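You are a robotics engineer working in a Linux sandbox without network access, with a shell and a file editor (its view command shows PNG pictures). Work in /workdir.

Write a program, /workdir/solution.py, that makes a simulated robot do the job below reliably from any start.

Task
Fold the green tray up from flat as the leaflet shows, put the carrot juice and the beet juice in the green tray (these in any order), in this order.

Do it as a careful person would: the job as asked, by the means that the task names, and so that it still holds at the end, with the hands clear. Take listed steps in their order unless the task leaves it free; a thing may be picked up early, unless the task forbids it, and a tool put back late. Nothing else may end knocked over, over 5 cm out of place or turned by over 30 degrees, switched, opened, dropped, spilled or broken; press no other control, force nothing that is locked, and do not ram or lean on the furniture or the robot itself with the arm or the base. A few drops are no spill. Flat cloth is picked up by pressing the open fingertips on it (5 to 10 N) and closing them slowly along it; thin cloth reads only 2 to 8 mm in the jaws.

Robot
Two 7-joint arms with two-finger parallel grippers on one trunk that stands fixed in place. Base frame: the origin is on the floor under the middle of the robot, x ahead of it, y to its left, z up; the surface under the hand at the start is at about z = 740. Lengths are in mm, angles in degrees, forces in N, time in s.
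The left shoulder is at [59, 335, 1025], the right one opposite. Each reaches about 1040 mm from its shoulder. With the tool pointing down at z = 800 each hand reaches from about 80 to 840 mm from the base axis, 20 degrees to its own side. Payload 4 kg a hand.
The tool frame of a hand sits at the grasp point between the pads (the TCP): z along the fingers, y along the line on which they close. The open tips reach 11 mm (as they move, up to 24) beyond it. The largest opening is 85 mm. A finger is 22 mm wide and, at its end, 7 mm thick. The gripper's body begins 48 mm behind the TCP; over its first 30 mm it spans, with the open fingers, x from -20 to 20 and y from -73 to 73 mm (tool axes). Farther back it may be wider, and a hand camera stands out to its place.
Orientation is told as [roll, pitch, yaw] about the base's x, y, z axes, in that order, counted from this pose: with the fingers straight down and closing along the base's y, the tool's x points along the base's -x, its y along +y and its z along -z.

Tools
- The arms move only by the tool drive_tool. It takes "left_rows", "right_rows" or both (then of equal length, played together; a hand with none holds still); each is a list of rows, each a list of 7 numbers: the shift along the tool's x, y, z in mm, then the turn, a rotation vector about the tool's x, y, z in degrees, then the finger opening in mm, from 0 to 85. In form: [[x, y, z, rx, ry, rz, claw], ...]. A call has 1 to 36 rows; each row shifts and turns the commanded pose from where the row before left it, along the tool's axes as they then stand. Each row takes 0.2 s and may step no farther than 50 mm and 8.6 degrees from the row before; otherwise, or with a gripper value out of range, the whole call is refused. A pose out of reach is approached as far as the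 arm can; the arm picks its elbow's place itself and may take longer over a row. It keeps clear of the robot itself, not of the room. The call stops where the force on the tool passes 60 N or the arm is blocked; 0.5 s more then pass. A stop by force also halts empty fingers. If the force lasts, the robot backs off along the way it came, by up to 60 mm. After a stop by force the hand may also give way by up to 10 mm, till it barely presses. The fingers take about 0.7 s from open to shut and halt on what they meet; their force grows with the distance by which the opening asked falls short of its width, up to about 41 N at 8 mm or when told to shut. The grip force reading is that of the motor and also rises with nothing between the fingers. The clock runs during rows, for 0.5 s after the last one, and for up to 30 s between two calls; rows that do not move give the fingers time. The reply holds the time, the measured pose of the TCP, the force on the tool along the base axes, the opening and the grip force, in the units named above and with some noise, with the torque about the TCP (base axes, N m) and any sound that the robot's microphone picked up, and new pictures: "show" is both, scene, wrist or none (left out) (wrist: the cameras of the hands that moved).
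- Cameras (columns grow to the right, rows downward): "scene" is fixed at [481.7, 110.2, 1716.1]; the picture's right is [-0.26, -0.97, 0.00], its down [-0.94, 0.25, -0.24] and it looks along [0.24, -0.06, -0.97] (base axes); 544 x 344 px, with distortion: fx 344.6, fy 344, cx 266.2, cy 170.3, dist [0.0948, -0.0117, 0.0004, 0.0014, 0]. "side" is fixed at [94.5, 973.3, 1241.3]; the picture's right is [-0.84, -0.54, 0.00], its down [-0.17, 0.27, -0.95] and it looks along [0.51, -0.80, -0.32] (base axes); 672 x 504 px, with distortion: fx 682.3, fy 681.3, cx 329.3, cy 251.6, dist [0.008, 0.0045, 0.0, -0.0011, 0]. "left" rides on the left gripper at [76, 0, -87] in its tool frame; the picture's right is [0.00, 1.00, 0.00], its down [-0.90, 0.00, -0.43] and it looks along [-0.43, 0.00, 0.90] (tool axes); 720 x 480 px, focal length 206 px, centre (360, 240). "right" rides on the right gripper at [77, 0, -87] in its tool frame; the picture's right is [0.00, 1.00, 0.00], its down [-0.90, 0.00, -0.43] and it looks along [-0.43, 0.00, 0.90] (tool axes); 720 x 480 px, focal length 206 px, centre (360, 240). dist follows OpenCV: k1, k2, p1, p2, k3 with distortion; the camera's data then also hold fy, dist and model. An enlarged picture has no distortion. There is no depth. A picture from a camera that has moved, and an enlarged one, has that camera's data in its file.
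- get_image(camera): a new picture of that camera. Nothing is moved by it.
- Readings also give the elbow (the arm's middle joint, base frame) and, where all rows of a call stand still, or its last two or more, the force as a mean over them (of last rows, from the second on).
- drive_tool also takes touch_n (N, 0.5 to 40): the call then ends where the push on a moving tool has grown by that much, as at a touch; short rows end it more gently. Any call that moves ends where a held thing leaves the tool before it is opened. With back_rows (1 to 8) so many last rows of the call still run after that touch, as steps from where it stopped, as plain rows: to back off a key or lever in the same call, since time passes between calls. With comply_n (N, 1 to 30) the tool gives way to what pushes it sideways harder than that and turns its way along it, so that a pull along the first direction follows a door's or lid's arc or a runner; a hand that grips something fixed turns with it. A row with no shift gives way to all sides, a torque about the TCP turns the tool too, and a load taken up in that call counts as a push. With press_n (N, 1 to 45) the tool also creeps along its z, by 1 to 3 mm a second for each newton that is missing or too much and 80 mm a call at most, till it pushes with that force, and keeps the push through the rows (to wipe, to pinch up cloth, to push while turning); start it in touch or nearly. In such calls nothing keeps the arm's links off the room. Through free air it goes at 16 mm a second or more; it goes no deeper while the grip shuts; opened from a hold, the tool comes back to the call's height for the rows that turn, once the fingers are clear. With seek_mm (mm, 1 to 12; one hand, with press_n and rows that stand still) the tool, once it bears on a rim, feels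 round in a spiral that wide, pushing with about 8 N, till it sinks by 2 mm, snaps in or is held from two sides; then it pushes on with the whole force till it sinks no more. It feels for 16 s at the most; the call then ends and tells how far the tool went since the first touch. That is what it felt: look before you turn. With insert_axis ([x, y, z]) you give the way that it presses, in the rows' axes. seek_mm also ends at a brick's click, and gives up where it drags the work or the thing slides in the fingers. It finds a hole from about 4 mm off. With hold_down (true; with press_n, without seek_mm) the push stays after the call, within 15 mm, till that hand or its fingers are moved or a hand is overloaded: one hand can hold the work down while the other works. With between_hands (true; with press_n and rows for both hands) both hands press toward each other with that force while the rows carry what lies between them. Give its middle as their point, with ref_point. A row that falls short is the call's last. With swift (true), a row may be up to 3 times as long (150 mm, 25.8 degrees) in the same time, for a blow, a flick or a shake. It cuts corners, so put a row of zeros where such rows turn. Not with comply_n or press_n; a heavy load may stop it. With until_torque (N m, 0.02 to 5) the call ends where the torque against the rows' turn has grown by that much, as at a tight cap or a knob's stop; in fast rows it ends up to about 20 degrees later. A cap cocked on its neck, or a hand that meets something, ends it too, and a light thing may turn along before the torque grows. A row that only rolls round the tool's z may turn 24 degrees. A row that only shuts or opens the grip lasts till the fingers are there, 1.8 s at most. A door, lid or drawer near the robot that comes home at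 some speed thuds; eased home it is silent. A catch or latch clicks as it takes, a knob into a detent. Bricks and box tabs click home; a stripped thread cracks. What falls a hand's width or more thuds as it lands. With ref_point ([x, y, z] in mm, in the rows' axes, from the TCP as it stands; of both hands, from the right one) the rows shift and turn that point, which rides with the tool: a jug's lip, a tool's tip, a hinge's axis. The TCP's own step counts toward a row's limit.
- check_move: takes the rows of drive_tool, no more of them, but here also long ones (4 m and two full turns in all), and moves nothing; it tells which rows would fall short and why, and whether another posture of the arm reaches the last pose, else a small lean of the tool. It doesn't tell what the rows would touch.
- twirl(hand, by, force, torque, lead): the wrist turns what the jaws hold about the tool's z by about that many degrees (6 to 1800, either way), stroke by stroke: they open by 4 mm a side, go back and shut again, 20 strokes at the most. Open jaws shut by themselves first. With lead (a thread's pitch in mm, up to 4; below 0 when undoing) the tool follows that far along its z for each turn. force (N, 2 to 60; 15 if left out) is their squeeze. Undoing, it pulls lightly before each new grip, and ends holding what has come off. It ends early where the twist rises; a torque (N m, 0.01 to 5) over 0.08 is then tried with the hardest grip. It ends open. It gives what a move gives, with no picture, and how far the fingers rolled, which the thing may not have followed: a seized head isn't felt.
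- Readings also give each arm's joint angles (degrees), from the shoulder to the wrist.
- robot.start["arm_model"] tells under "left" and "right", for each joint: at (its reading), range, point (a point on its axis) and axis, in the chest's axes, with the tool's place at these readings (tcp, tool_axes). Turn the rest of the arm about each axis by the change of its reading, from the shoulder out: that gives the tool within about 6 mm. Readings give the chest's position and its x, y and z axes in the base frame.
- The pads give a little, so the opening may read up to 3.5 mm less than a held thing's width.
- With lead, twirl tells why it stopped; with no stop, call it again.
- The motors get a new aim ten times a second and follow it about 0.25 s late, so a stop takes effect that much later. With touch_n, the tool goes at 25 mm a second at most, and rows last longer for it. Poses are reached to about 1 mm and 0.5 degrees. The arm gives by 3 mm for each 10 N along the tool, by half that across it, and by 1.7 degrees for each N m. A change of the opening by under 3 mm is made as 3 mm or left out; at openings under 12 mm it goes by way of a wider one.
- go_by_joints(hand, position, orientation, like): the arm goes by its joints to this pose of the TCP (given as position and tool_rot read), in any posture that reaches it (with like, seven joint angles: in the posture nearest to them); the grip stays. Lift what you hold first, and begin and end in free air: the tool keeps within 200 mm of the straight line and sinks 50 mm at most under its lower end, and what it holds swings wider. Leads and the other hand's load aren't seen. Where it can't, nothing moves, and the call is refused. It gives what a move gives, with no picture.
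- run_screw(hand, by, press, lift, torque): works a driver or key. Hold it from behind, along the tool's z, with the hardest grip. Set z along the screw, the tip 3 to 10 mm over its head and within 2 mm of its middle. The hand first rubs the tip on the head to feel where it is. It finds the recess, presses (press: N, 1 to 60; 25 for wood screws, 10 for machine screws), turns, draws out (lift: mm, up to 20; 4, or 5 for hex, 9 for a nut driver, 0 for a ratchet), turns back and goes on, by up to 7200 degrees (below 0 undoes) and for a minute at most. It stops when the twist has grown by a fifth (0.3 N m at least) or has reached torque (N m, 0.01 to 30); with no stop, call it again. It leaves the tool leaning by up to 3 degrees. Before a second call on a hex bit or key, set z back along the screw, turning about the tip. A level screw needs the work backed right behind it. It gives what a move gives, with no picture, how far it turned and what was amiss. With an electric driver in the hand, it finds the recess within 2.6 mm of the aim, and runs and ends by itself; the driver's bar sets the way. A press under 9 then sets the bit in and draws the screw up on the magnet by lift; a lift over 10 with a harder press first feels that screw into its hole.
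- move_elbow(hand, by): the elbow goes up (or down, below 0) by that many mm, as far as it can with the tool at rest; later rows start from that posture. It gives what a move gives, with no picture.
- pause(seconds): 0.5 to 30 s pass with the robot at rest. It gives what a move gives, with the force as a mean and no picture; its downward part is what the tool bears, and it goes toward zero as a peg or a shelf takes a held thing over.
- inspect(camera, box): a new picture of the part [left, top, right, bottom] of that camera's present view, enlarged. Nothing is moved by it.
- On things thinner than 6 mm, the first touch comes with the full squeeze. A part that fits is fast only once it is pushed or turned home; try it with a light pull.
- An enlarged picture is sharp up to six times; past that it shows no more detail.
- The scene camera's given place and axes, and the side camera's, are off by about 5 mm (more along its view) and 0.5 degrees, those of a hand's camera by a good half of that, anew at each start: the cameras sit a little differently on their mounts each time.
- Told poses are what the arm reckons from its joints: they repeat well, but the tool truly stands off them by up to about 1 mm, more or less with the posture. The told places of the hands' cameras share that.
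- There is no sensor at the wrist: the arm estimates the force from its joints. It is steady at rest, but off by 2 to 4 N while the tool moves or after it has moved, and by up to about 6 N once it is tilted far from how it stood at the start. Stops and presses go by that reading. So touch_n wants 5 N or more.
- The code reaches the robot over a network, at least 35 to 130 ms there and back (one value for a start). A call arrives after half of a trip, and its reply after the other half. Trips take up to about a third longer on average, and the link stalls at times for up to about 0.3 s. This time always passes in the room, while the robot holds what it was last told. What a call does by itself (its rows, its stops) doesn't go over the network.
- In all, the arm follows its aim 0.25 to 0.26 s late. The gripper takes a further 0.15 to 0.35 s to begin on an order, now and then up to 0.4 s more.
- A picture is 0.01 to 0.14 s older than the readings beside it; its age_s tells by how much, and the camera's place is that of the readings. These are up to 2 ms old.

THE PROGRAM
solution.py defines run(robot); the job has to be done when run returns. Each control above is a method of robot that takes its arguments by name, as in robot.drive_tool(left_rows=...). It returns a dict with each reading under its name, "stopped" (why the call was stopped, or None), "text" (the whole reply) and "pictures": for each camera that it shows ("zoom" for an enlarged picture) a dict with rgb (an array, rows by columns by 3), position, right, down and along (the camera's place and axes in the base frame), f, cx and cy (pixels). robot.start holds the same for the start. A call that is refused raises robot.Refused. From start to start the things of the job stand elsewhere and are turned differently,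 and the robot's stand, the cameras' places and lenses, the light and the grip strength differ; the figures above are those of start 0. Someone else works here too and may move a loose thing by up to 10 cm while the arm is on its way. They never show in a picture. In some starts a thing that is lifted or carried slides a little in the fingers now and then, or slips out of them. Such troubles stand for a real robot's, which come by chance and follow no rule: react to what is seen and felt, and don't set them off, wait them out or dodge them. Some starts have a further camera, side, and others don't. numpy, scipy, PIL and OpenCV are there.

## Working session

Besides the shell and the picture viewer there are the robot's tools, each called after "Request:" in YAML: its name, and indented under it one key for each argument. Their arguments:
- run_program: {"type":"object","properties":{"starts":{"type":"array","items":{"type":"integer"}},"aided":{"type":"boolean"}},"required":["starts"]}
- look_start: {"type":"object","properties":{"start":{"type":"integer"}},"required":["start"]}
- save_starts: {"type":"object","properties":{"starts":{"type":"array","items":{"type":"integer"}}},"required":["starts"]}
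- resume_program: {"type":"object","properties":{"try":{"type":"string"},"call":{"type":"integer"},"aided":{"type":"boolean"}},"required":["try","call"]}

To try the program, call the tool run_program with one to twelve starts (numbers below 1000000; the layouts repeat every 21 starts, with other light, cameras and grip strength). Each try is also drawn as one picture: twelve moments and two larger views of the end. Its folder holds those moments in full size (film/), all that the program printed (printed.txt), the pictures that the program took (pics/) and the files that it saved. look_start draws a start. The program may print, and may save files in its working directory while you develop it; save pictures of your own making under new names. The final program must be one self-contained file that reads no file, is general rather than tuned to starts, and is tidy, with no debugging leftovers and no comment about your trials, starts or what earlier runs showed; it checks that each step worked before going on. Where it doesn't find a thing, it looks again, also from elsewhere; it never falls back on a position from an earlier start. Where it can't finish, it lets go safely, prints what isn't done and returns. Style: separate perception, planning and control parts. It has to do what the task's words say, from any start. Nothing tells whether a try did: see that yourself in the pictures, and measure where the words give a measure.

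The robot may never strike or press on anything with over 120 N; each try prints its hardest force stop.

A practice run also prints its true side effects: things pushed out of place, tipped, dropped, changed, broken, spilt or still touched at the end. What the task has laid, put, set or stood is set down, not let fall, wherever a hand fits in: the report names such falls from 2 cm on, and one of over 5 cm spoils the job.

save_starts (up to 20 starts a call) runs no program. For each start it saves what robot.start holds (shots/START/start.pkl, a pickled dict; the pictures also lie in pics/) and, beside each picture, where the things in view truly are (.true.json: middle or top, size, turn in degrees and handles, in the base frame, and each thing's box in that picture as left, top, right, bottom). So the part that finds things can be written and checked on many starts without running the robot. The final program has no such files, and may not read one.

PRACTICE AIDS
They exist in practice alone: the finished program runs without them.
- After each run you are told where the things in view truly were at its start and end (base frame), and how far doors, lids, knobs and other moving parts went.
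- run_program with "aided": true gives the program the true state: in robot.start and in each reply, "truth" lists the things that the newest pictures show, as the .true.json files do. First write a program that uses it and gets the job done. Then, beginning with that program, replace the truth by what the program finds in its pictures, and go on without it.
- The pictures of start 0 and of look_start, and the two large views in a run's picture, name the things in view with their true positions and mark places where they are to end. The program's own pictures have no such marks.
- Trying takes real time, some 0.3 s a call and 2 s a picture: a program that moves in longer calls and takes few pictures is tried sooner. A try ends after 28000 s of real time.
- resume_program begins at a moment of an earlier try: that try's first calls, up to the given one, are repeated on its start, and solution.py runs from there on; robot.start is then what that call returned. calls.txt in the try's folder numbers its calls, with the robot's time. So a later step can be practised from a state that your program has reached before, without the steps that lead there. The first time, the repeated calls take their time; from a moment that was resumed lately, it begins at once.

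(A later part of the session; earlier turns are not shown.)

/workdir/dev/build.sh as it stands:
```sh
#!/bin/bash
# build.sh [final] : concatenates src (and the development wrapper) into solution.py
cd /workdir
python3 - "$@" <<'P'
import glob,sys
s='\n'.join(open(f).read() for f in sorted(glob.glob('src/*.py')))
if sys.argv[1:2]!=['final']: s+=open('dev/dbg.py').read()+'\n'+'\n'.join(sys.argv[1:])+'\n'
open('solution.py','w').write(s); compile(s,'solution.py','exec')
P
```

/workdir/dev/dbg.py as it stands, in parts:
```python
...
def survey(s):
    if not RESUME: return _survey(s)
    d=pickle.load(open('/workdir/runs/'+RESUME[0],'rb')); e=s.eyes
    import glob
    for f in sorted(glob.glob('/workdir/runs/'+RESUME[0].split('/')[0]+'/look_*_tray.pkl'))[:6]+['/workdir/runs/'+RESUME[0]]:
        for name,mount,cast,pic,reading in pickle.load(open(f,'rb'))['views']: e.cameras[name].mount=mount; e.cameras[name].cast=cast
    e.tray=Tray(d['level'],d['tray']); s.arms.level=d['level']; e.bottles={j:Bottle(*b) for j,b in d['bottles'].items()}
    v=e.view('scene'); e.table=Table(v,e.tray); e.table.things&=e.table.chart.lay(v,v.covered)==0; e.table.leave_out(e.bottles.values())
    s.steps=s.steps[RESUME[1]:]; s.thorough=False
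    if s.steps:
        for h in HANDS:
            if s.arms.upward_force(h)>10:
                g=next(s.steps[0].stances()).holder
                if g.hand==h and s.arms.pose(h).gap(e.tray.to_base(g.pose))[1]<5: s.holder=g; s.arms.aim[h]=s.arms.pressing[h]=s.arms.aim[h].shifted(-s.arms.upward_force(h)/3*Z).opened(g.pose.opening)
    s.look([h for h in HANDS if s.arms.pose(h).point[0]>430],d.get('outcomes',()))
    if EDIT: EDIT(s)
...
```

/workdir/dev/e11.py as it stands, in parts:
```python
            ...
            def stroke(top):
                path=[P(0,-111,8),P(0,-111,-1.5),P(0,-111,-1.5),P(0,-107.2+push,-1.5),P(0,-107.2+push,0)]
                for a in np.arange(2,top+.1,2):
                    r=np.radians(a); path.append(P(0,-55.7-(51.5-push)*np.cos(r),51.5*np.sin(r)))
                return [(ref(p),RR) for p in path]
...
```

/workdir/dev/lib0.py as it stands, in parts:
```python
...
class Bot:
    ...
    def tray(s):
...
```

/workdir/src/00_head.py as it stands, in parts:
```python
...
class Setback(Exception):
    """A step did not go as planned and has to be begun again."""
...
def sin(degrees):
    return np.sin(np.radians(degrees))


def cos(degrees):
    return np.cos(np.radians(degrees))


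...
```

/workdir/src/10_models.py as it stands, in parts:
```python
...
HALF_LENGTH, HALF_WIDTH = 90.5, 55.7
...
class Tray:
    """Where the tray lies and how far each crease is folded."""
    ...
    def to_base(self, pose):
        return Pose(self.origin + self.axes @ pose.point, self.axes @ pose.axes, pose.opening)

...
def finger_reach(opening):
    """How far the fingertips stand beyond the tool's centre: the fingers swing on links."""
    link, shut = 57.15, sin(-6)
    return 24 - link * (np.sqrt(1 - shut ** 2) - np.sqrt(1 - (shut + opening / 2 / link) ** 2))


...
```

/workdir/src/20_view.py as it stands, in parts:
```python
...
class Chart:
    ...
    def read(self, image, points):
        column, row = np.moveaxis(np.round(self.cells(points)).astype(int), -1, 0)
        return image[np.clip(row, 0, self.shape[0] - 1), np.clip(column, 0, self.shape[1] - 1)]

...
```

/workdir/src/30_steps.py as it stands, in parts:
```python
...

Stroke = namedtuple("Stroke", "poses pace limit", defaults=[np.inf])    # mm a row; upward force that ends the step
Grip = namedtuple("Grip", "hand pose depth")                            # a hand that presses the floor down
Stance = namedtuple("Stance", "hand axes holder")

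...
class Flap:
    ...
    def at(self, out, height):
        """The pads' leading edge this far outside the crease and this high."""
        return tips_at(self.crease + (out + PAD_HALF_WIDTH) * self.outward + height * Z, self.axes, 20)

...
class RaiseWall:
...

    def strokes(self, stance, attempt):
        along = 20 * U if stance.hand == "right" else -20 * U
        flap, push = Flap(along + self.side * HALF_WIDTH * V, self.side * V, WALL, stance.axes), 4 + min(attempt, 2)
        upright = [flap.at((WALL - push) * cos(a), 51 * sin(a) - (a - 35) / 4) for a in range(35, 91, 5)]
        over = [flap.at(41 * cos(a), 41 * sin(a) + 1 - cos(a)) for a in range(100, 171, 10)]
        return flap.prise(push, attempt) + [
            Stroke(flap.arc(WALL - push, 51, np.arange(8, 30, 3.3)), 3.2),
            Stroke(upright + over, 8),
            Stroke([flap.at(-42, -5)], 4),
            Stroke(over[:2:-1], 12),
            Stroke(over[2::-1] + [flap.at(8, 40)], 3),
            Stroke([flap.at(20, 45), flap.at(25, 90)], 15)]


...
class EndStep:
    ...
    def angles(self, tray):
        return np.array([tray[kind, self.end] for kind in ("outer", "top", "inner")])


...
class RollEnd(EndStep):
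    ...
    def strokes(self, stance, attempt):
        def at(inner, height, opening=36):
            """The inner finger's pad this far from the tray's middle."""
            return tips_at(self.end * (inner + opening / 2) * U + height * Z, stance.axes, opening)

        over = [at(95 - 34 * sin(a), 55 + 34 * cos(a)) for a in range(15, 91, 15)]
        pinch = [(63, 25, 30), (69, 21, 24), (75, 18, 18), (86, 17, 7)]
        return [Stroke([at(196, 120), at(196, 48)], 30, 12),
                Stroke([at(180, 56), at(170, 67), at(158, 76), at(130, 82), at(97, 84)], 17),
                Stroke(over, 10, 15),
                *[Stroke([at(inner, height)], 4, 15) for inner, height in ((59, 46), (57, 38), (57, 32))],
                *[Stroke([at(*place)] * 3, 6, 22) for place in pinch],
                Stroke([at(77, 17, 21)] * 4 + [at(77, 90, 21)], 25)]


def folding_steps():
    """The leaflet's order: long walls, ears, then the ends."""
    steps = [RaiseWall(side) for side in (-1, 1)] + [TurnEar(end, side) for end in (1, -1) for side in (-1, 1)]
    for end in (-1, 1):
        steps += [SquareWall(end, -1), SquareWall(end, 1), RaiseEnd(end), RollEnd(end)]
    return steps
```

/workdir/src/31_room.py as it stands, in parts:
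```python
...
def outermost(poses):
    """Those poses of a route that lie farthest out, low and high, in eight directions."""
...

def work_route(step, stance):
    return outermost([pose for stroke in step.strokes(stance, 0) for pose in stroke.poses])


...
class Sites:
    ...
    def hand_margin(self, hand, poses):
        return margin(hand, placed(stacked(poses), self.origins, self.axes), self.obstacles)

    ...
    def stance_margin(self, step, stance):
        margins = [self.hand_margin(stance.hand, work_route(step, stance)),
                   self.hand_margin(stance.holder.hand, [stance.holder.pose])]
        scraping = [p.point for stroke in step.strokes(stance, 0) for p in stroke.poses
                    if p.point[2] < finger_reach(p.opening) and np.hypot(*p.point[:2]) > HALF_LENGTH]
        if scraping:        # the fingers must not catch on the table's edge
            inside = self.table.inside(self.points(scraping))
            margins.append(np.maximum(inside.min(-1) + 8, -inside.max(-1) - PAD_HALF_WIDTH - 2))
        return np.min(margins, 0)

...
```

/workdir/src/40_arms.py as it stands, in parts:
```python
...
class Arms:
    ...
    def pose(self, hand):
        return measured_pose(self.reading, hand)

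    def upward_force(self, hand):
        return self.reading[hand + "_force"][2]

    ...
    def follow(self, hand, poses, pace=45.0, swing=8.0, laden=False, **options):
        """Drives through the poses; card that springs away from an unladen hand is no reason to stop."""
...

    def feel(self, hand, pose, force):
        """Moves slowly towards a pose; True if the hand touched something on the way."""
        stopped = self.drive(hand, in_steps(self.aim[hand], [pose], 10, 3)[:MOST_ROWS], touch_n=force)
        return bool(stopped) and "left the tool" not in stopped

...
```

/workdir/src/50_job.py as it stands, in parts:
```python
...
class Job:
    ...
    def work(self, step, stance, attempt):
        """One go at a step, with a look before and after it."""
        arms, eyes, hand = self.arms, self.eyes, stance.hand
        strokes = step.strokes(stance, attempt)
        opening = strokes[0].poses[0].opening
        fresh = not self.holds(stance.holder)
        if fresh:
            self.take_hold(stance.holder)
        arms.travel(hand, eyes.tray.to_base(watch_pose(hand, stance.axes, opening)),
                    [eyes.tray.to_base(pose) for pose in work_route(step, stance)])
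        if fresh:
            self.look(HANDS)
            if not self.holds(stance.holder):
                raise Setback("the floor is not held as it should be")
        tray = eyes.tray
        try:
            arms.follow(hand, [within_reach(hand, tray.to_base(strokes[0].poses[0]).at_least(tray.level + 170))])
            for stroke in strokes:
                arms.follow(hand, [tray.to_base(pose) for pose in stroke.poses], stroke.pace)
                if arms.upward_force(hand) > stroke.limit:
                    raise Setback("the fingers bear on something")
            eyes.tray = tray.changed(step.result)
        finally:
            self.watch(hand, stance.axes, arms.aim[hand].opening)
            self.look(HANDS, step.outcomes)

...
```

```bash
cd /workdir; python3 - <<'E'
p='src/30_steps.py'; s=open(p).read()
s=s.replace('''Stroke = namedtuple("Stroke", "poses pace limit", defaults=[np.inf])    # mm a row; upward force that ends the step
Grip = namedtuple("Grip", "hand pose depth")                            # a hand that presses the floor down
''','''# pace: mm a row; limit: the upward force that ends the step; until: the opening for which it is repeated
Stroke = namedtuple("Stroke", "poses pace limit until", defaults=[np.inf, np.inf])
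Grip = namedtuple("Grip", "hand pose depth")        # a hand that presses the floor down
''')
s=s.replace("def strokes(self, stance, attempt):","def strokes(self, stance, tray, attempt):")
a=s.index("        over = [at(95 - 34"); b=s.index("def folding_steps")
s=s[:a]+'''        if self.angles(tray).sum() < 115:       # still fairly straight: push it upright, then bend it over
            upright = [at(180, 56), at(170, 67), at(158, 76), at(130, 82), at(97, 84)]
            strokes = [Stroke([at(196, 120), at(196, 48)], 30, 12), Stroke(upright, 17),
                       Stroke([at(95 - 34 * sin(a), 55 + 34 * cos(a)) for a in range(15, 91, 15)], 10, 15)]
        else:                                   # curled already: push the outer wall up and drag over its top
            upright = [at(96 + 54 * cos(a), 52 * sin(a) - 9) for a in range(30, 91, 10)]
            strokes = [Stroke([at(160, 120), at(160, 17)], 30, 12), Stroke(upright, 6),
                       Stroke([at(95, 50), at(92, 52), at(80, 51), at(68, 49)], 3, 22)]
        down = [(59, 46, 36), (57, 38, 36), (57, 32, 36), (63, 25, 30), (69, 19, 24)]
        pinch = [at(75, 11, 18)] * 3 + [at(87, height, 0) for height in (11, 11, 12, 13, 14, 15, 16, 16, 16, 14)]
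        return strokes + [*[Stroke([at(*place)] * 2, 5, 18) for place in down],
                          Stroke(pinch, 6, until=10),
                          Stroke([at(77, 15, 21)] * 4 + [at(77, 90, 21)], 25)]


'''+s[b:]
open(p,'w').write(s)
p='src/31_room.py'; s=open(p).read()
s=s.replace('''def work_route(step, stance):
    return outermost([pose for stroke in step.strokes(stance, 0) for pose in stroke.poses])
''','''def work_poses(step, stance):
    """The poses of a step's first go."""
    return [pose for stroke in step.strokes(stance, Tray(0.0, {}), 0) for pose in stroke.poses]
''')
s=s.replace('''        margins = [self.hand_margin(stance.hand, work_route(step, stance)),
                   self.hand_margin(stance.holder.hand, [stance.holder.pose])]
        scraping = [p.point for stroke in step.strokes(stance, 0) for p in stroke.poses
                    if p.point[2] < finger_reach(p.opening) and np.hypot(*p.point[:2]) > HALF_LENGTH]
''','''        poses = work_poses(step, stance)
        margins = [self.hand_margin(stance.hand, outermost(poses)),
                   self.hand_margin(stance.holder.hand, [stance.holder.pose])]
        scraping = [p.point for p in poses if p.point[2] < finger_reach(p.opening) and np.hypot(*p.point[:2]) > 90]
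''')
open(p,'w').write(s)
p='src/50_job.py'; s=open(p).read()
s=s.replace("step.strokes(stance, attempt)","step.strokes(stance, eyes.tray, attempt)").replace("work_route(step, stance)","outermost(work_poses(step, stance))")
s=s.replace('''                arms.follow(hand, [tray.to_base(pose) for pose in stroke.poses], stroke.pace)
                if arms.upward_force(hand) > stroke.limit:
                    raise Setback("the fingers bear on something")
''','''                arms.perform(hand, stroke._replace(poses=[tray.to_base(pose) for pose in stroke.poses]))
''')
open(p,'w').write(s)
p='src/40_arms.py'; s=open(p).read()
s=s.replace('''    def feel(self''','''    def perform(self, hand, stroke):
        for _ in range(4):
            self.follow(hand, stroke.poses, stroke.pace)
            if self.pose(hand).opening <= stroke.until:
                break
        if self.upward_force(hand) > stroke.limit:
            raise Setback("the fingers bear on something")

    def feel(self''')
open(p,'w').write(s)
E
grep -n "491\.\|490\." runs/027_start8/calls.txt; ls runs/027_start8/*.pkl | tr '\n' ' '; grep -n "48[0-9]\.\|49[0-2]\." runs/027_start8/calls.txt
sed -i "s#glob.glob('/workdir/runs/'+RESUME\[0\].split('/')\[0\]+'/look_\*_tray.pkl'))\[:6\]#glob.glob('/workdir/runs/'+RESUME[0].split('/')[0]+'/look_*_tray.pkl'))[:7]#" dev/dbg.py
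dev/build.sh "RESUME=('027_start8/look_116_tray.pkl',13)" "TRACE=('lock',)"
```

```text
296:296 491.1 s drive_tool
297:297 491.3 s inspect
298:298 491.4 s get_image
299:299 491.6 s get_image
runs/027_start8/look_004_tray.pkl runs/027_start8/look_016_tray.pkl runs/027_start8/look_027_tray.pkl runs/027_start8/look_055_tray.pkl runs/027_start8/look_064_tray.pkl runs/027_start8/look_072_tray.pkl runs/027_start8/look_087_tray.pkl runs/027_start8/look_116_tray.pkl runs/027_start8/look_132_tray.pkl runs/027_start8/look_148_tray.pkl runs/027_start8/look_164_tray.pkl runs/027_start8/look_180_tray.pkl runs/027_start8/look_196_tray.pkl 285:285 480.0 s drive_tool
286:286 480.1 s get_image
287:287 482.1 s drive_tool
288:288 482.2 s get_image
289:289 483.5 s drive_tool
290:290 483.6 s get_image
291:291 484.9 s drive_tool
292:292 485.0 s get_image
293:293 487.2 s drive_tool
294:294 487.3 s get_image
295:295 489.7 s drive_tool
296:296 491.1 s drive_tool
297:297 491.3 s inspect
298:298 491.4 s get_image
299:299 491.6 s get_image
```

```bash
cd /workdir && wc -l src/*.py && cat dev/build.sh && cat dev/dbg.py
```

```text
  121 src/00_head.py
  217 src/10_models.py
  133 src/20_view.py
  159 src/21_tray.py
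   62 src/22_table.py
   96 src/23_bottle.py
   99 src/24_eyes.py
  215 src/30_steps.py
  145 src/31_room.py
   67 src/32_bottles.py
  131 src/40_arms.py
  250 src/50_job.py
 1695 total
#!/bin/bash
# build.sh [final] : concatenates src (and the development wrapper) into solution.py
cd /workdir
python3 - "$@" <<'P'
import glob,sys
s='\n'.join(open(f).read() for f in sorted(glob.glob('src/*.py')))
if sys.argv[1:2]!=['final']: s+=open('dev/dbg.py').read()+'\n'+'\n'.join(sys.argv[1:])+'\n'
open('solution.py','w').write(s); compile(s,'solution.py','exec')
P


# ======================================================================== development wrapper (not part of the final file)
import pickle, time, traceback
np.set_printoptions(precision=1, suppress=True, linewidth=200)
class Spy:
    def __init__(s, robot):
        s._r=robot; s.start=robot.start; s.Refused=robot.Refused; s.n=0; s.truth={}; s.last=robot.start; s.pics=[]
    def __getattr__(s, name):
        f=getattr(s._r,name)
        def g(**k):
            try: r=f(**k)
            except s.Refused as e: LOG('REFUSED',name,str(e)[:200]); raise
            s.n+=1; s.last=r if 'clock' in r else s.last
            for t in r.get('truth') or []: s.truth[t['name']]=t
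            for l in r['text'].split('\n'):
                if 'out of reach' in l or any(w in l.lower() for w in('click','sound','thud','crack','heard','microphone')): LOG('  TEXT',l[:170])
            if r['stopped'] and 'as much as was asked' not in r['stopped']: LOG('  STOP',r['stopped'][:90])
            return r
        return g
SPY=None
def LOG(*a): print(f'[{SPY.n}|{SPY.last.get("clock",0):.0f}]',*a)
NAMES={('wall',-1):'front wall',('wall',1):'back wall'}
for su,e in((-1,'left'),(1,'right')):
    NAMES.update({('ear',su,-1):e+' front ear',('ear',su,1):e+' back ear',('outer',su):e+' outer wall',('top',su):e+' wall top',('inner',su):e+' inner wall'})
short=lambda n:''.join(w[0] for w in n.split()).upper()
SHOWN={}
def state(eyes):
    T=SPY.truth; t=eyes.tray; out=f'{t.place}'
    g=T.get('green tray')
    if g: out+=f' err{t.place-[*g["centre"][:2],(g["yaw"]+180)%180-180]}'
    for k,n in NAMES.items():
        tr=T.get('green tray '+n,{}).get('now'); cur=(t[k],tr or 0)
        if max(abs(a-b) for a,b in zip(cur,SHOWN.get(k,(0,0))))>3.5:
            SHOWN[k]=cur; out+=f' {short(n)}={t[k]:.0f}'+(f'/{tr:.0f}' if tr is not None else '')
    return out
def wrap(cls,name,before=None,after=None):
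    f=getattr(cls,name)
    def g(self,*a,**k):
        if before: before(self,*a,**k)
        r=f(self,*a,**k)
        if after: after(self,r,*a,**k)
        return r
    setattr(cls,name,g)
DATA=[]
def keep(kind,eyes,views,**k):
    if SAVE:
        pickle.dump(dict(kind=kind,level=eyes.tray.level,tray=eyes.tray.values,bottles={j:tuple(b) for j,b in eyes.bottles.items()},truth=dict(SPY.truth),
            views=[(v.camera.name,v.camera.mount,v.camera.cast,{**v.picture,'rgb':cv2.imencode('.png',v.picture['rgb'])[1]},v.reading) for v in views],**k),open(f'look_{SPY.n:03d}_{kind}.pkl','wb'))
SAVE=True
wrap(View,'__init__',after=lambda s,r,c,p,reading:setattr(s,'reading',{k:v for k,v in reading.items() if k.startswith(HANDS)}))
wrap(Eyes,'calibrate',before=lambda s,v:keep('cal',s,v),after=lambda s,r,v:LOG('calibrate',r,f'level {s.tray.level:.1f}',[round(agreement([x],s.tray),2) for x in v],state(s)))
wrap(Eyes,'track_tray',before=lambda s,v,o=():keep('tray',s,v,outcomes=o),after=lambda s,r,v,o=():(o or not r or agreement(v,s.tray)<.85 or VERBOSE) and LOG(' tray',f'{agreement(v,s.tray):.2f}',state(s)))
VERBOSE=False
SEENB={}
def bots(s,r,v,but=None):
    for j in JUICES:
        b=s.bottles.get(j); t=SPY.truth.get(j+' juice')
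        if b is None: LOG(' bottle',j,'unknown'); continue
        e=b.middle[:2]-t['centre'][:2] if t else np.zeros(2)
        if j not in SEENB or np.linalg.norm(SEENB[j]-b.middle)>8 or np.linalg.norm(e)>8:
            SEENB[j]=b.middle; LOG(' bottle',j,j in r,b.middle,'' if b.upright else 'LYING',f'like {likeness([BottleView(x,j) for x in v],b):.2f}',*([e,t['tilt']] if t else []))
wrap(Eyes,'track_bottles',before=lambda s,v,but=None:JOB.steps or keep('bottle',s,v),after=bots)
wrap(Job,'slide',before=lambda s,p,g:LOG('slide',s.eyes.tray.place,'->',p,g.hand),after=lambda s,r,p,g:LOG(' slid',state(s.eyes)))
FORCES=[]
def wb(s,step,st,a):
    FORCES.clear(); LOG(step.name,st.hand[0],st.axes[:2,0].round().astype(int),f'try {a}' if a else '',f'm{choose_stance(step,s.site())[1]:.0f}')
wrap(Job,'work',before=wb,after=lambda s,r,step,st,a:FORCE and LOG('  F',' '.join(FORCES)))
FORCE=False
wrap(Arms,'follow',after=lambda s,r,h,p,pace=45,*a,**k:pace<20 and FORCES.append(f'{np.hypot(*s.reading[h+"_force"][:2]):.0f},{s.reading[h+"_force"][2]:.0f}'))
wrap(Job,'pick_up',before=lambda s,j,g:LOG('pick',j,g),after=lambda s,r,j,g:LOG(' grip',s.arms.pose(g.hand).opening,s.arms.reading[g.hand+'_grasp_force']))
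wrap(Job,'carry',after=lambda s,r,j,g:LOG(' placed',s.eyes.tray.local(s.eyes.bottles[j].foot)))
def jinit(s,r,robot):
    global JOB; JOB=s
wrap(Job,'__init__',after=jinit)
RESUME=None; EDIT=None
_survey=Job.survey
def survey(s):
    if not RESUME: return _survey(s)
    d=pickle.load(open('/workdir/runs/'+RESUME[0],'rb')); e=s.eyes
    import glob
    for f in sorted(glob.glob('/workdir/runs/'+RESUME[0].split('/')[0]+'/look_*_tray.pkl'))[:7]+['/workdir/runs/'+RESUME[0]]:
        for name,mount,cast,pic,reading in pickle.load(open(f,'rb'))['views']: e.cameras[name].mount=mount; e.cameras[name].cast=cast
    e.tray=Tray(d['level'],d['tray']); s.arms.level=d['level']; e.bottles={j:Bottle(*b) for j,b in d['bottles'].items()}
    v=e.view('scene'); e.table=Table(v,e.tray); e.table.things&=e.table.chart.lay(v,v.covered)==0; e.table.leave_out(e.bottles.values())
    s.steps=s.steps[RESUME[1]:]; s.thorough=False
    if s.steps:
        for h in HANDS:
            if s.arms.upward_force(h)>10:
                g=next(s.steps[0].stances()).holder
                if g.hand==h and s.arms.pose(h).gap(e.tray.to_base(g.pose))[1]<5: s.holder=g; s.arms.aim[h]=s.arms.pressing[h]=s.arms.aim[h].shifted(-s.arms.upward_force(h)/3*Z).opened(g.pose.opening)
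    s.look([h for h in HANDS if s.arms.pose(h).point[0]>430],d.get('outcomes',()))
    if EDIT: EDIT(s)
Job.survey=survey
_mr=Job.make_room
Job.make_room=lambda s,steps,thorough:_mr(s,steps,thorough and not RESUME)
TRACE=()
def trace(s,r,h,p,pace=45,*a,**k):
    if pace<30 and JOB.steps and any(w in JOB.steps[0].name for w in TRACE):
        t=SPY.truth; t0=dict(SHOWN2); out=''
        for k_,n in NAMES.items():
            v=t.get('green tray '+n,{}).get('now')
            if v is not None and abs(v-SHOWN2.get(n,0))>1: SHOWN2[n]=v; out+=f' {short(n)}={v:.0f}'
        q=s.pose(h); LOG('   ',JOB.eyes.tray.local(q.point+q.axes[:,2]*finger_reach(q.opening)).round().astype(int),f'op{q.opening:.0f} g{s.reading[h+"_grasp_force"]:.0f} F',(JOB.eyes.tray.axes.T@s.reading[h+'_force']).round().astype(int),out,*[f'{a}={b}' for a,b in s.reading.items() if not a.startswith(HANDS+('chest','clock','text','truth','pictures','stopped'))])
SHOWN2={}
def peek(s,r,h,p,pace=45,*a,**k):
    if pace<30 and JOB.steps and any(w in JOB.steps[0].name for w in TRACE): SPY.get_image(camera=h)
wrap(Arms,'follow',after=peek); wrap(Arms,'follow',after=trace)
_run=run
def run(robot):
    global SPY
    SPY=Spy(robot); t=time.time()
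    try: _run(SPY)
    except Exception: traceback.print_exc(file=__import__('sys').stdout)
    if 'truth' in robot.start:
        SPY.get_image(camera='scene'); SHOWN.clear()
    LOG('end',state(JOB.eyes),f'real {time.time()-t:.0f}s cpu {time.process_time():.0f}s')
```

```bash
cd /workdir && cat src/30_steps.py src/50_job.py
```

```text
# ======================================================================== planning: the folding steps
# All poses here are in the tray's frame; side +1 is its right end or its far wall.

# pace: mm a row; limit: the upward force that ends the step; until: the opening for which it is repeated
Stroke = namedtuple("Stroke", "poses pace limit until", defaults=[np.inf, np.inf])
Grip = namedtuple("Grip", "hand pose depth")        # a hand that presses the floor down
Stance = namedtuple("Stance", "hand axes holder")


def hand_at(side):
    return HANDS[side > 0]


def other_hand(hand):
    return HANDS[hand == "left"]


def end_holder(side):
    """The other hand presses the floor with parted fingers, leaning away from the end at this side."""
    return Grip(hand_at(-side), tips_at(-35 * side * U, tool_axes(side * U, -side * U, 25), 30), 7)


class Flap:
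    """Poses of the fingers that push a flap which is hinged on the floor."""

    def __init__(self, crease, outward, length, axes):
        self.crease, self.outward, self.length, self.axes = crease, outward, length, axes

    def at(self, out, height):
        """The pads' leading edge this far outside the crease and this high."""
        return tips_at(self.crease + (out + PAD_HALF_WIDTH) * self.outward + height * Z, self.axes, 20)

    def arc(self, width, height, angles):
        return [self.at(width * cos(a), height * sin(a)) for a in angles]

    def prise(self, push, attempt):
        """Presses against the flap's edge and lifts it by friction, twice, to get under it."""
        outside = self.length + 3.5 + attempt
        strokes = [Stroke([self.at(outside + 1.5, 70), self.at(outside + 1.5, 8)], 30, 15)]
        for depth in (push - 1, push):
            strokes += [Stroke([self.at(outside, 6)] + [self.at(outside, -1.5)] * 2
                               + [self.at(self.length - depth, -1.5)], 3),
                        Stroke([self.at(self.length - depth, 4.5)], 2)]
        return strokes


class RaiseWall:
    """Folds a long wall well past upright, so that it springs back to upright."""

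    def __init__(self, side):
        self.side, self.key = side, ("wall", side)
        self.name = f"raise the {'far' if side > 0 else 'near'} wall"
        self.result = {self.key: 87.0}
        self.outcomes = [[{self.key: angle} for angle in range(0, 130, 6)]] + [
            [{("ear", end, side): angle} for angle in range(-70, 31, 10)] for end in (-1, 1)]

    def done(self, tray):
        return tray[self.key] > 81

    def stances(self):
        for end in (1, -1):
            hold = tips_at(np.array([-28 * end, -21 * self.side, 0]), tool_axes(-V, -end * U, 35), 0)
            for camera in (-V, V):
                yield Stance(hand_at(end), tool_axes(camera), Grip(hand_at(-end), hold, 10))

    def strokes(self, stance, tray, attempt):
        along = 20 * U if stance.hand == "right" else -20 * U
        flap, push = Flap(along + self.side * HALF_WIDTH * V, self.side * V, WALL, stance.axes), 4 + min(attempt, 2)
        upright = [flap.at((WALL - push) * cos(a), 51 * sin(a) - (a - 35) / 4) for a in range(35, 91, 5)]
        over = [flap.at(41 * cos(a), 41 * sin(a) + 1 - cos(a)) for a in range(100, 171, 10)]
        return flap.prise(push, attempt) + [
            Stroke(flap.arc(WALL - push, 51, np.arange(8, 30, 3.3)), 3.2),
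            Stroke(upright + over, 8),
            Stroke([flap.at(-42, -5)], 4),
            Stroke(over[:2:-1], 12),
            Stroke(over[2::-1] + [flap.at(8, 40)], 3),
            Stroke([flap.at(20, 45), flap.at(25, 90)], 15)]


class TurnEar:
    """Sweeps an ear inwards, well past square, with the shut fingers."""

    def __init__(self, end, side):
        self.end, self.side, self.key = end, side, ("ear", end, side)
        self.name = f"turn in the {'far' if side > 0 else 'near'} {hand_at(end)} ear"
        self.result = {self.key: 82.0}
        self.outcomes = [[{self.key: angle} for angle in range(-70, 91, 8)]]

    def done(self, tray):
        return tray[self.key] > 60

    def stances(self):
        for camera in (-V, V):
            yield Stance(hand_at(self.end), tool_axes(camera), end_holder(self.end))

    def strokes(self, stance, tray, attempt):
        hinge = np.array([self.end * EAR_CREASE, self.side * (HALF_WIDTH + 1), 0])

        def behind(angle, height=12.0, gap=1.0):
            ear, face = (self.end * cos(a) * U - self.side * sin(a) * V for a in (angle, angle + 90))
            pad = np.abs(face @ stance.axes[:, :2]) @ [PAD_HALF_WIDTH, PAD_THICKNESS]
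            return tips_at(hinge + 33 * ear - (pad + gap) * face + height * Z, stance.axes, 0)

        start, finish = -55 - 8 * min(attempt, 2), 150 + 5 * min(attempt, 2)
        return [Stroke([behind(start, 80, 9), behind(start, gap=9)], 20, 12),
                Stroke([behind(a) for a in np.linspace(start, finish, 18)], 10),
                Stroke([behind(a) for a in np.linspace(finish, 60, 9)] + [behind(55, 90)], 15)]


class SquareWall:
    """Pushes a wall back upright; turning the ears drags it outwards, which lifts their tops."""

    def __init__(self, end, side):
        self.end, self.side, self.key = end, side, ("wall", side)
        self.name = f"square the {'far' if side > 0 else 'near'} wall"
        self.result = {self.key: 87.0}
        self.outcomes = [[{self.key: angle} for angle in range(60, 95, 4)]]

    def done(self, tray):
        return tray[self.key] > 84

    def stances(self):
        for camera in (-V, V):
            yield Stance(hand_at(self.end), tool_axes(camera), end_holder(self.end))

    def strokes(self, stance, tray, attempt):
        flap = Flap(self.end * 55 * U + self.side * HALF_WIDTH * V, self.side * V, WALL, stance.axes)
        return [Stroke([flap.at(26, 90), flap.at(26, 40)], 25, 12),
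                Stroke([flap.at(-3 - min(attempt, 2), 40)] * 2, 4),
                Stroke([flap.at(8, 40)], 2),
                Stroke([flap.at(20, 90)], 25)]


def end_shape(end, outer, top, inner):
    return {("outer", end): outer, ("top", end): top, ("inner", end): inner}


class EndStep:
    """What the two steps at an end have in common."""

    def __init__(self, end, verb, shape):
        self.end = end
        self.name = f"{verb} the {hand_at(end)} end"
        self.result = end_shape(end, *shape)
        bends = ((0, 0), (10, 10), (25, 20), (50, 5), (45, 45), (80, 10), (70, 70), (87, 92))
        self.outcomes = [[end_shape(end, outer, *bend) for outer in range(0, 91, 10) for bend in bends]]

    def angles(self, tray):
        return np.array([tray[kind, self.end] for kind in ("outer", "top", "inner")])


class RaiseEnd(EndStep):
    """Bends an end flap up, so that it stays raised."""

    def __init__(self, end):
        super().__init__(end, "raise", (42.0, 10.0, 10.0))

    def done(self, tray):
        outer, _, inner = np.cumsum(self.angles(tray))
        return 52 * sin(outer) + 54 * sin(inner) > 60 or inner > 110

    def stances(self):
        for camera in (-U, U):
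            yield Stance(hand_at(self.end), tool_axes(self.end * camera), end_holder(self.end))

    def strokes(self, stance, tray, attempt):
        flap, push = Flap(self.end * HALF_LENGTH * U, self.end * U, END_FLAP, stance.axes), 3.3 + min(attempt, 2)
        return flap.prise(push, attempt) + [
            Stroke(flap.arc(END_FLAP - push, 106, np.arange(3.8, 20.1, 1.6)), 3.2),
            Stroke(flap.arc(END_FLAP - push, 104, range(22, 51, 2)), 4),
            Stroke([flap.at(50, 86), flap.at(30, 86), flap.at(10, 82), flap.at(-3, 82)], 7),
            Stroke([flap.at(50, 70), flap.at(90, 65), flap.at(100, 120)], 20)]


class RollEnd(EndStep):
    """One finger rolls the raised flap over the ears; both then pinch it till its tabs catch."""

    def __init__(self, end):
        super().__init__(end, "lock", (89.0, 87.0, 92.0))

    def done(self, tray):
        outer, top, inner = self.angles(tray)
        return outer > 80 and top + inner > 150

    def stances(self):
        for camera in (-V, V):
            yield Stance(hand_at(self.end), tool_axes(camera), end_holder(self.end))

    def strokes(self, stance, tray, attempt):
        def at(inner, height, opening=36):
            """The inner finger's pad this far from the tray's middle."""
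            return tips_at(self.end * (inner + opening / 2) * U + height * Z, stance.axes, opening)

        if self.angles(tray).sum() < 115:       # still fairly straight: push it upright, then bend it over
            upright = [at(180, 56), at(170, 67), at(158, 76), at(130, 82), at(97, 84)]
            strokes = [Stroke([at(196, 120), at(196, 48)], 30, 12), Stroke(upright, 17),
                       Stroke([at(95 - 34 * sin(a), 55 + 34 * cos(a)) for a in range(15, 91, 15)], 10, 15)]
        else:                                   # curled already: push the outer wall up and drag over its top
            upright = [at(96 + 54 * cos(a), 52 * sin(a) - 9) for a in range(30, 91, 10)]
            strokes = [Stroke([at(160, 120), at(160, 17)], 30, 12), Stroke(upright, 6),
                       Stroke([at(95, 50), at(92, 52), at(80, 51), at(68, 49)], 3, 22)]
        down = [(59, 46, 36), (57, 38, 36), (57, 32, 36), (63, 25, 30), (69, 19, 24)]
        pinch = [at(75, 11, 18)] * 3 + [at(87, height, 0) for height in (11, 11, 12, 13, 14, 15, 16, 16, 16, 14)]
        return strokes + [*[Stroke([at(*place)] * 2, 5, 18) for place in down],
                          Stroke(pinch, 6, until=10),
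                          Stroke([at(77, 15, 21)] * 4 + [at(77, 90, 21)], 25)]


def folding_steps():
    """The leaflet's order: long walls, ears, then the ends."""
    steps = [RaiseWall(side) for side in (-1, 1)] + [TurnEar(end, side) for end in (1, -1) for side in (-1, 1)]
    for end in (-1, 1):
        steps += [SquareWall(end, -1), SquareWall(end, 1), RaiseEnd(end), RollEnd(end)]
    return steps

# ======================================================================== the job

def watch_pose(hand, axes, opening):
    """In the tray's frame: from here a hand's camera sees its own half of the tray."""
    camera, side = axes[:, 0], 1 if hand == "right" else -1
    return Pose(side * (70 + 50 * abs(camera[0])) * U - 55 * camera + CROSSING * Z, axes, opening)


class Job:
    def __init__(self, robot):
        self.arms = Arms(robot)
        self.eyes = Eyes(robot, self.arms)
        self.steps = folding_steps()
        self.holder = None

    # ------------------------------------------------------------ looking

    def clear_hands(self):
        for hand in sorted(HANDS, key=lambda hand: hand in self.arms.pressing):
            self.arms.park(hand)
        self.holder = None

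    def watch(self, hand, axes, opening=20):
        self.arms.travel(hand, self.eyes.tray.to_base(watch_pose(hand, axes, opening)))

    def look(self, hands, outcomes=()):
        """Updates tray and bottles from the scene camera and the cameras of these hands."""
        heights = {hand: camera_point(self.arms.pose(hand))[2] - self.arms.level for hand in hands}
        views = [self.eyes.close_up()] + [self.eyes.view(hand) for hand in hands if heights[hand] > 115]
        self.eyes.track_bottles(views)
        if not self.eyes.track_tray(views, outcomes):
            self.look_afresh(outcomes)
            raise Setback("the tray was not where it had been")

    def look_afresh(self, outcomes=()):
        """Looks at the whole table with the hands out of the way, and if need be with their cameras."""
        self.clear_hands()
        views = [self.eyes.view("scene")]
        for hand in (None, *HANDS):
            if hand:
                self.watch(hand, tool_axes(-V))
                views.append(self.eyes.view(hand))
                self.arms.park(hand)
            seen = self.eyes.track_bottles(views)
            if self.eyes.track_tray(views, outcomes) and len(seen) == len(JUICES):
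                return
        if not self.eyes.track_tray(views, outcomes):
            raise GiveUp("the tray cannot be made out any more")

    def survey(self):
        """Finds the blank, feels for the table, calibrates the cameras on the blank and maps the table."""
        for attempt in range(5):
            self.clear_hands()
            views = [self.eyes.view(name) for name in (("scene", *HANDS) if attempt % 2 else ("scene",))]
            if not self.eyes.find_blank(views):
                continue
            views = []
            for hand in sorted(HANDS, key=lambda hand: self.eyes.tray["y"] * MIRROR[hand][1]):
                for camera in (U * MIRROR[hand][1], -V):
                    self.watch(hand, tool_axes(camera), 0)
                    views.append(self.eyes.view(hand))
                if len(views) == 2 * len(HANDS) and self.eyes.find_blank(views[-1:]):
                    self.feel_level(hand)
                self.arms.park(hand)
            if self.eyes.calibrate(views + [self.eyes.close_up()]):
                self.eyes.view("scene")
                self.eyes.map_table()
                return
        raise GiveUp("the green blank was not found")

    def feel_level(self, hand):
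        arms, eyes = self.arms, self.eyes
        floor = eyes.tray.to_base(tips_at(np.zeros(3), tool_axes(-V), 0))
        arms.follow(hand, [within_reach(hand, floor.shifted(height * Z)) for height in (150, 70)])
        if not arms.feel(hand, arms.aim[hand].shifted(-150 * Z), 8):
            raise GiveUp("the table was not felt")
        arms.level = arms.pose(hand).point[2] - finger_reach(0) - CARD
        eyes.tray = Tray(arms.level, eyes.tray.values)

    # ------------------------------------------------------------ folding

    def site(self):
        return site_of(self.eyes.tray, self.eyes.table, self.eyes.obstacles())

    def take_hold(self, grip):
        """Presses the floor down, after a last look from just above it."""
        arms, eyes = self.arms, self.eyes
        arms.park(other_hand(grip.hand))
        self.holder = None
        pose = eyes.tray.to_base(grip.pose)
        arms.travel(grip.hand, pose, [pose])
        arms.follow(grip.hand, [within_reach(grip.hand, pose.shifted(130 * Z))])
        self.look([grip.hand])
        if pose.gap(eyes.tray.to_base(grip.pose))[0] > 12:
            raise Setback("the tray has been moved")
        arms.press(grip.hand, eyes.tray.to_base(grip.pose), grip.depth)
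        self.holder = grip

    def holds(self, grip):
        if self.holder is None or self.holder.hand != grip.hand or max(self.holder.pose.gap(grip.pose)) > 1:
            return False
        miss = self.arms.pose(grip.hand).point - self.eyes.tray.to_base(grip.pose).point
        return np.hypot(*miss[:2]) < 9 and self.arms.upward_force(grip.hand) > 8

    def slide(self, place, grip):
        self.take_hold(grip)
        tray = self.eyes.tray
        aim = tray.changed(dict(zip(PLACE, tray.place + 1.08 * (place - tray.place))))     # the fingers slip a little
        self.arms.follow(grip.hand, [aim.to_base(grip.pose).shifted(-grip.depth * Z)] * 2, 8, 3)
        self.holder = None
        self.eyes.tray = tray.changed(dict(zip(PLACE, place)))
        self.watch(grip.hand, grip.pose.axes, grip.pose.opening)
        self.look([grip.hand])

    def make_room(self, steps, thorough):
        """Slides the tray till the first of the steps has the reach and room that it needs."""
        for _ in range(4):
            stance, spare = choose_stance(steps[0], self.site())
            if spare > ENOUGH and not thorough:
                return stance
            slide = choose_slide(steps, self.eyes.tray, self.eyes.table, self.eyes.obstacles())
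            if slide is None:
                break
            self.slide(*slide)
            thorough = False
        stance, spare = choose_stance(steps[0], self.site())
        if spare < -12:
            raise GiveUp(f"there is no room to {steps[0].name}")
        return stance

    def work(self, step, stance, attempt):
        """One go at a step, with a look before and after it."""
        arms, eyes, hand = self.arms, self.eyes, stance.hand
        strokes = step.strokes(stance, eyes.tray, attempt)
        opening = strokes[0].poses[0].opening
        fresh = not self.holds(stance.holder)
        if fresh:
            self.take_hold(stance.holder)
        arms.travel(hand, eyes.tray.to_base(watch_pose(hand, stance.axes, opening)),
                    [eyes.tray.to_base(pose) for pose in outermost(work_poses(step, stance))])
        if fresh:
            self.look(HANDS)
            if not self.holds(stance.holder):
                raise Setback("the floor is not held as it should be")
        tray = eyes.tray
        try:
            arms.follow(hand, [within_reach(hand, tray.to_base(strokes[0].poses[0]).at_least(tray.level + 170))])
            for stroke in strokes:
                arms.perform(hand, stroke._replace(poses=[tray.to_base(pose) for pose in stroke.poses]))
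            eyes.tray = tray.changed(step.result)
        finally:
            self.watch(hand, stance.axes, arms.aim[hand].opening)
            self.look(HANDS, step.outcomes)

    def fold(self):
        thorough = True
        while self.steps:
            step = self.steps[0]
            for attempt in range(6):
                if step.done(self.eyes.tray):
                    break
                try:
                    self.work(step, self.make_room(self.steps, thorough), attempt)
                except Setback as setback:
                    print(f"Could not {step.name} yet: {setback}.")
                thorough = False
            if not step.done(self.eyes.tray):
                raise GiveUp(f"it was not possible to {step.name}")
            self.steps.pop(0)

    # ------------------------------------------------------------ filling

    def loose_juices(self):
        eyes = self.eyes
        return [juice for juice in JUICES if juice not in eyes.bottles or not eyes.tray.holds(eyes.bottles[juice])]

    def pick_up(self, juice, grasp):
        arms, eyes, hand = self.arms, self.eyes, grasp.hand
        pose = grasp_pose(grasp, eyes.bottles[juice])
        arms.travel(hand, pose.drawn_back(APPROACH), [pose])
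        try:
            for back, tolerance in ((APPROACH, 20), (45, 10)):
                arms.follow(hand, [pose.drawn_back(back)] * 2, 25)
                seen = eyes.track_bottles([eyes.close_up(), eyes.view(hand)])
                pose, before = grasp_pose(grasp, eyes.bottles[juice]), pose
                if juice not in seen or max(pose.gap(before)) > tolerance:
                    raise Setback("it is not where it was")
            arms.follow(hand, [pose.drawn_back(45), pose], 12)
            arms.set_opening(hand, 2 * BOTTLE_RADIUS - 9)
            if abs(arms.pose(hand).opening - 2 * BOTTLE_RADIUS) > 6:
                raise Setback("the fingers did not shut on its body")
        except Setback:
            arms.set_opening(hand, 85)
            arms.follow(hand, [arms.aim[hand].drawn_back(60)], 20)
            raise

    def carry(self, juice, grasp):
        arms, eyes, hand = self.arms, self.eyes, grasp.hand
        grip, obstacles = arms.aim[hand], eyes.obstacles(but=juice)
        _, grasp, spot = choose_set_down(grasp, grip, eyes.tray, obstacles)
        goal = grasp_pose(grasp, spot, grip.opening)
        lifted, over = carry_route(hand, grip, goal, arms.level, obstacles)
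        arms.follow(hand, [grip.shifted(20 * Z), lifted], 15, laden=True)
        arms.follow(hand, [over], 25, 6, laden=True)
        eyes.bottles[juice] = Bottle(over.point - GRIP_HEIGHT * Z, Z)
        before = eyes.tray
        eyes.track_tray([eyes.close_up(), eyes.view(hand)])
        goal = goal._replace(point=eyes.tray.origin + eyes.tray.axes @ before.local(goal.point))
        arms.follow(hand, [goal.shifted((over.point[2] - goal.point[2]) * Z)], 25, laden=True)
        if arms.pose(hand).opening < 2 * BOTTLE_RADIUS - 6:
            raise Setback("it slipped out of the fingers")
        arms.feel(hand, goal.shifted(-8 * Z), 6)
        eyes.bottles[juice] = Bottle(goal.point - GRIP_HEIGHT * Z, Z)
        arms.set_opening(hand, RELEASE_OPENING)
        arms.follow(hand, [arms.aim[hand].drawn_back(APPROACH)], 20)

    def fill(self):
        eyes = self.eyes
        for _ in range(8):
            self.look_afresh()
            loose = [juice for juice in self.loose_juices() if juice in eyes.bottles]
            if not loose:
                break
            rating, grasp, juice = max(((*choose_grasp(eyes.bottles[juice], eyes.tray, eyes.obstacles(but=juice)), juice)
                                        for juice in loose), key=lambda choice: choice[0])
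            if rating < -30:
                raise GiveUp(f"the {juice} juice cannot be reached")
            try:
                self.pick_up(juice, grasp)
                self.carry(juice, grasp)
            except Setback as setback:
                print(f"The {juice} juice is not in the tray yet: {setback}.")

    def unfinished(self):
        return [step.name for step in self.steps] + [f"put the {juice} juice in the tray"
                                                     for juice in self.loose_juices()]


def run(robot):
    job = Job(robot)
    try:
        job.survey()
        job.fold()
        job.fill()
    except (GiveUp, Setback, robot.Refused) as trouble:
        print(f"Stopped: {trouble}.")
        job.clear_hands()
    unfinished = job.unfinished()
    print("Not done: " + "; ".join(unfinished) + "." if unfinished else "The tray is folded and holds both juices.")
```

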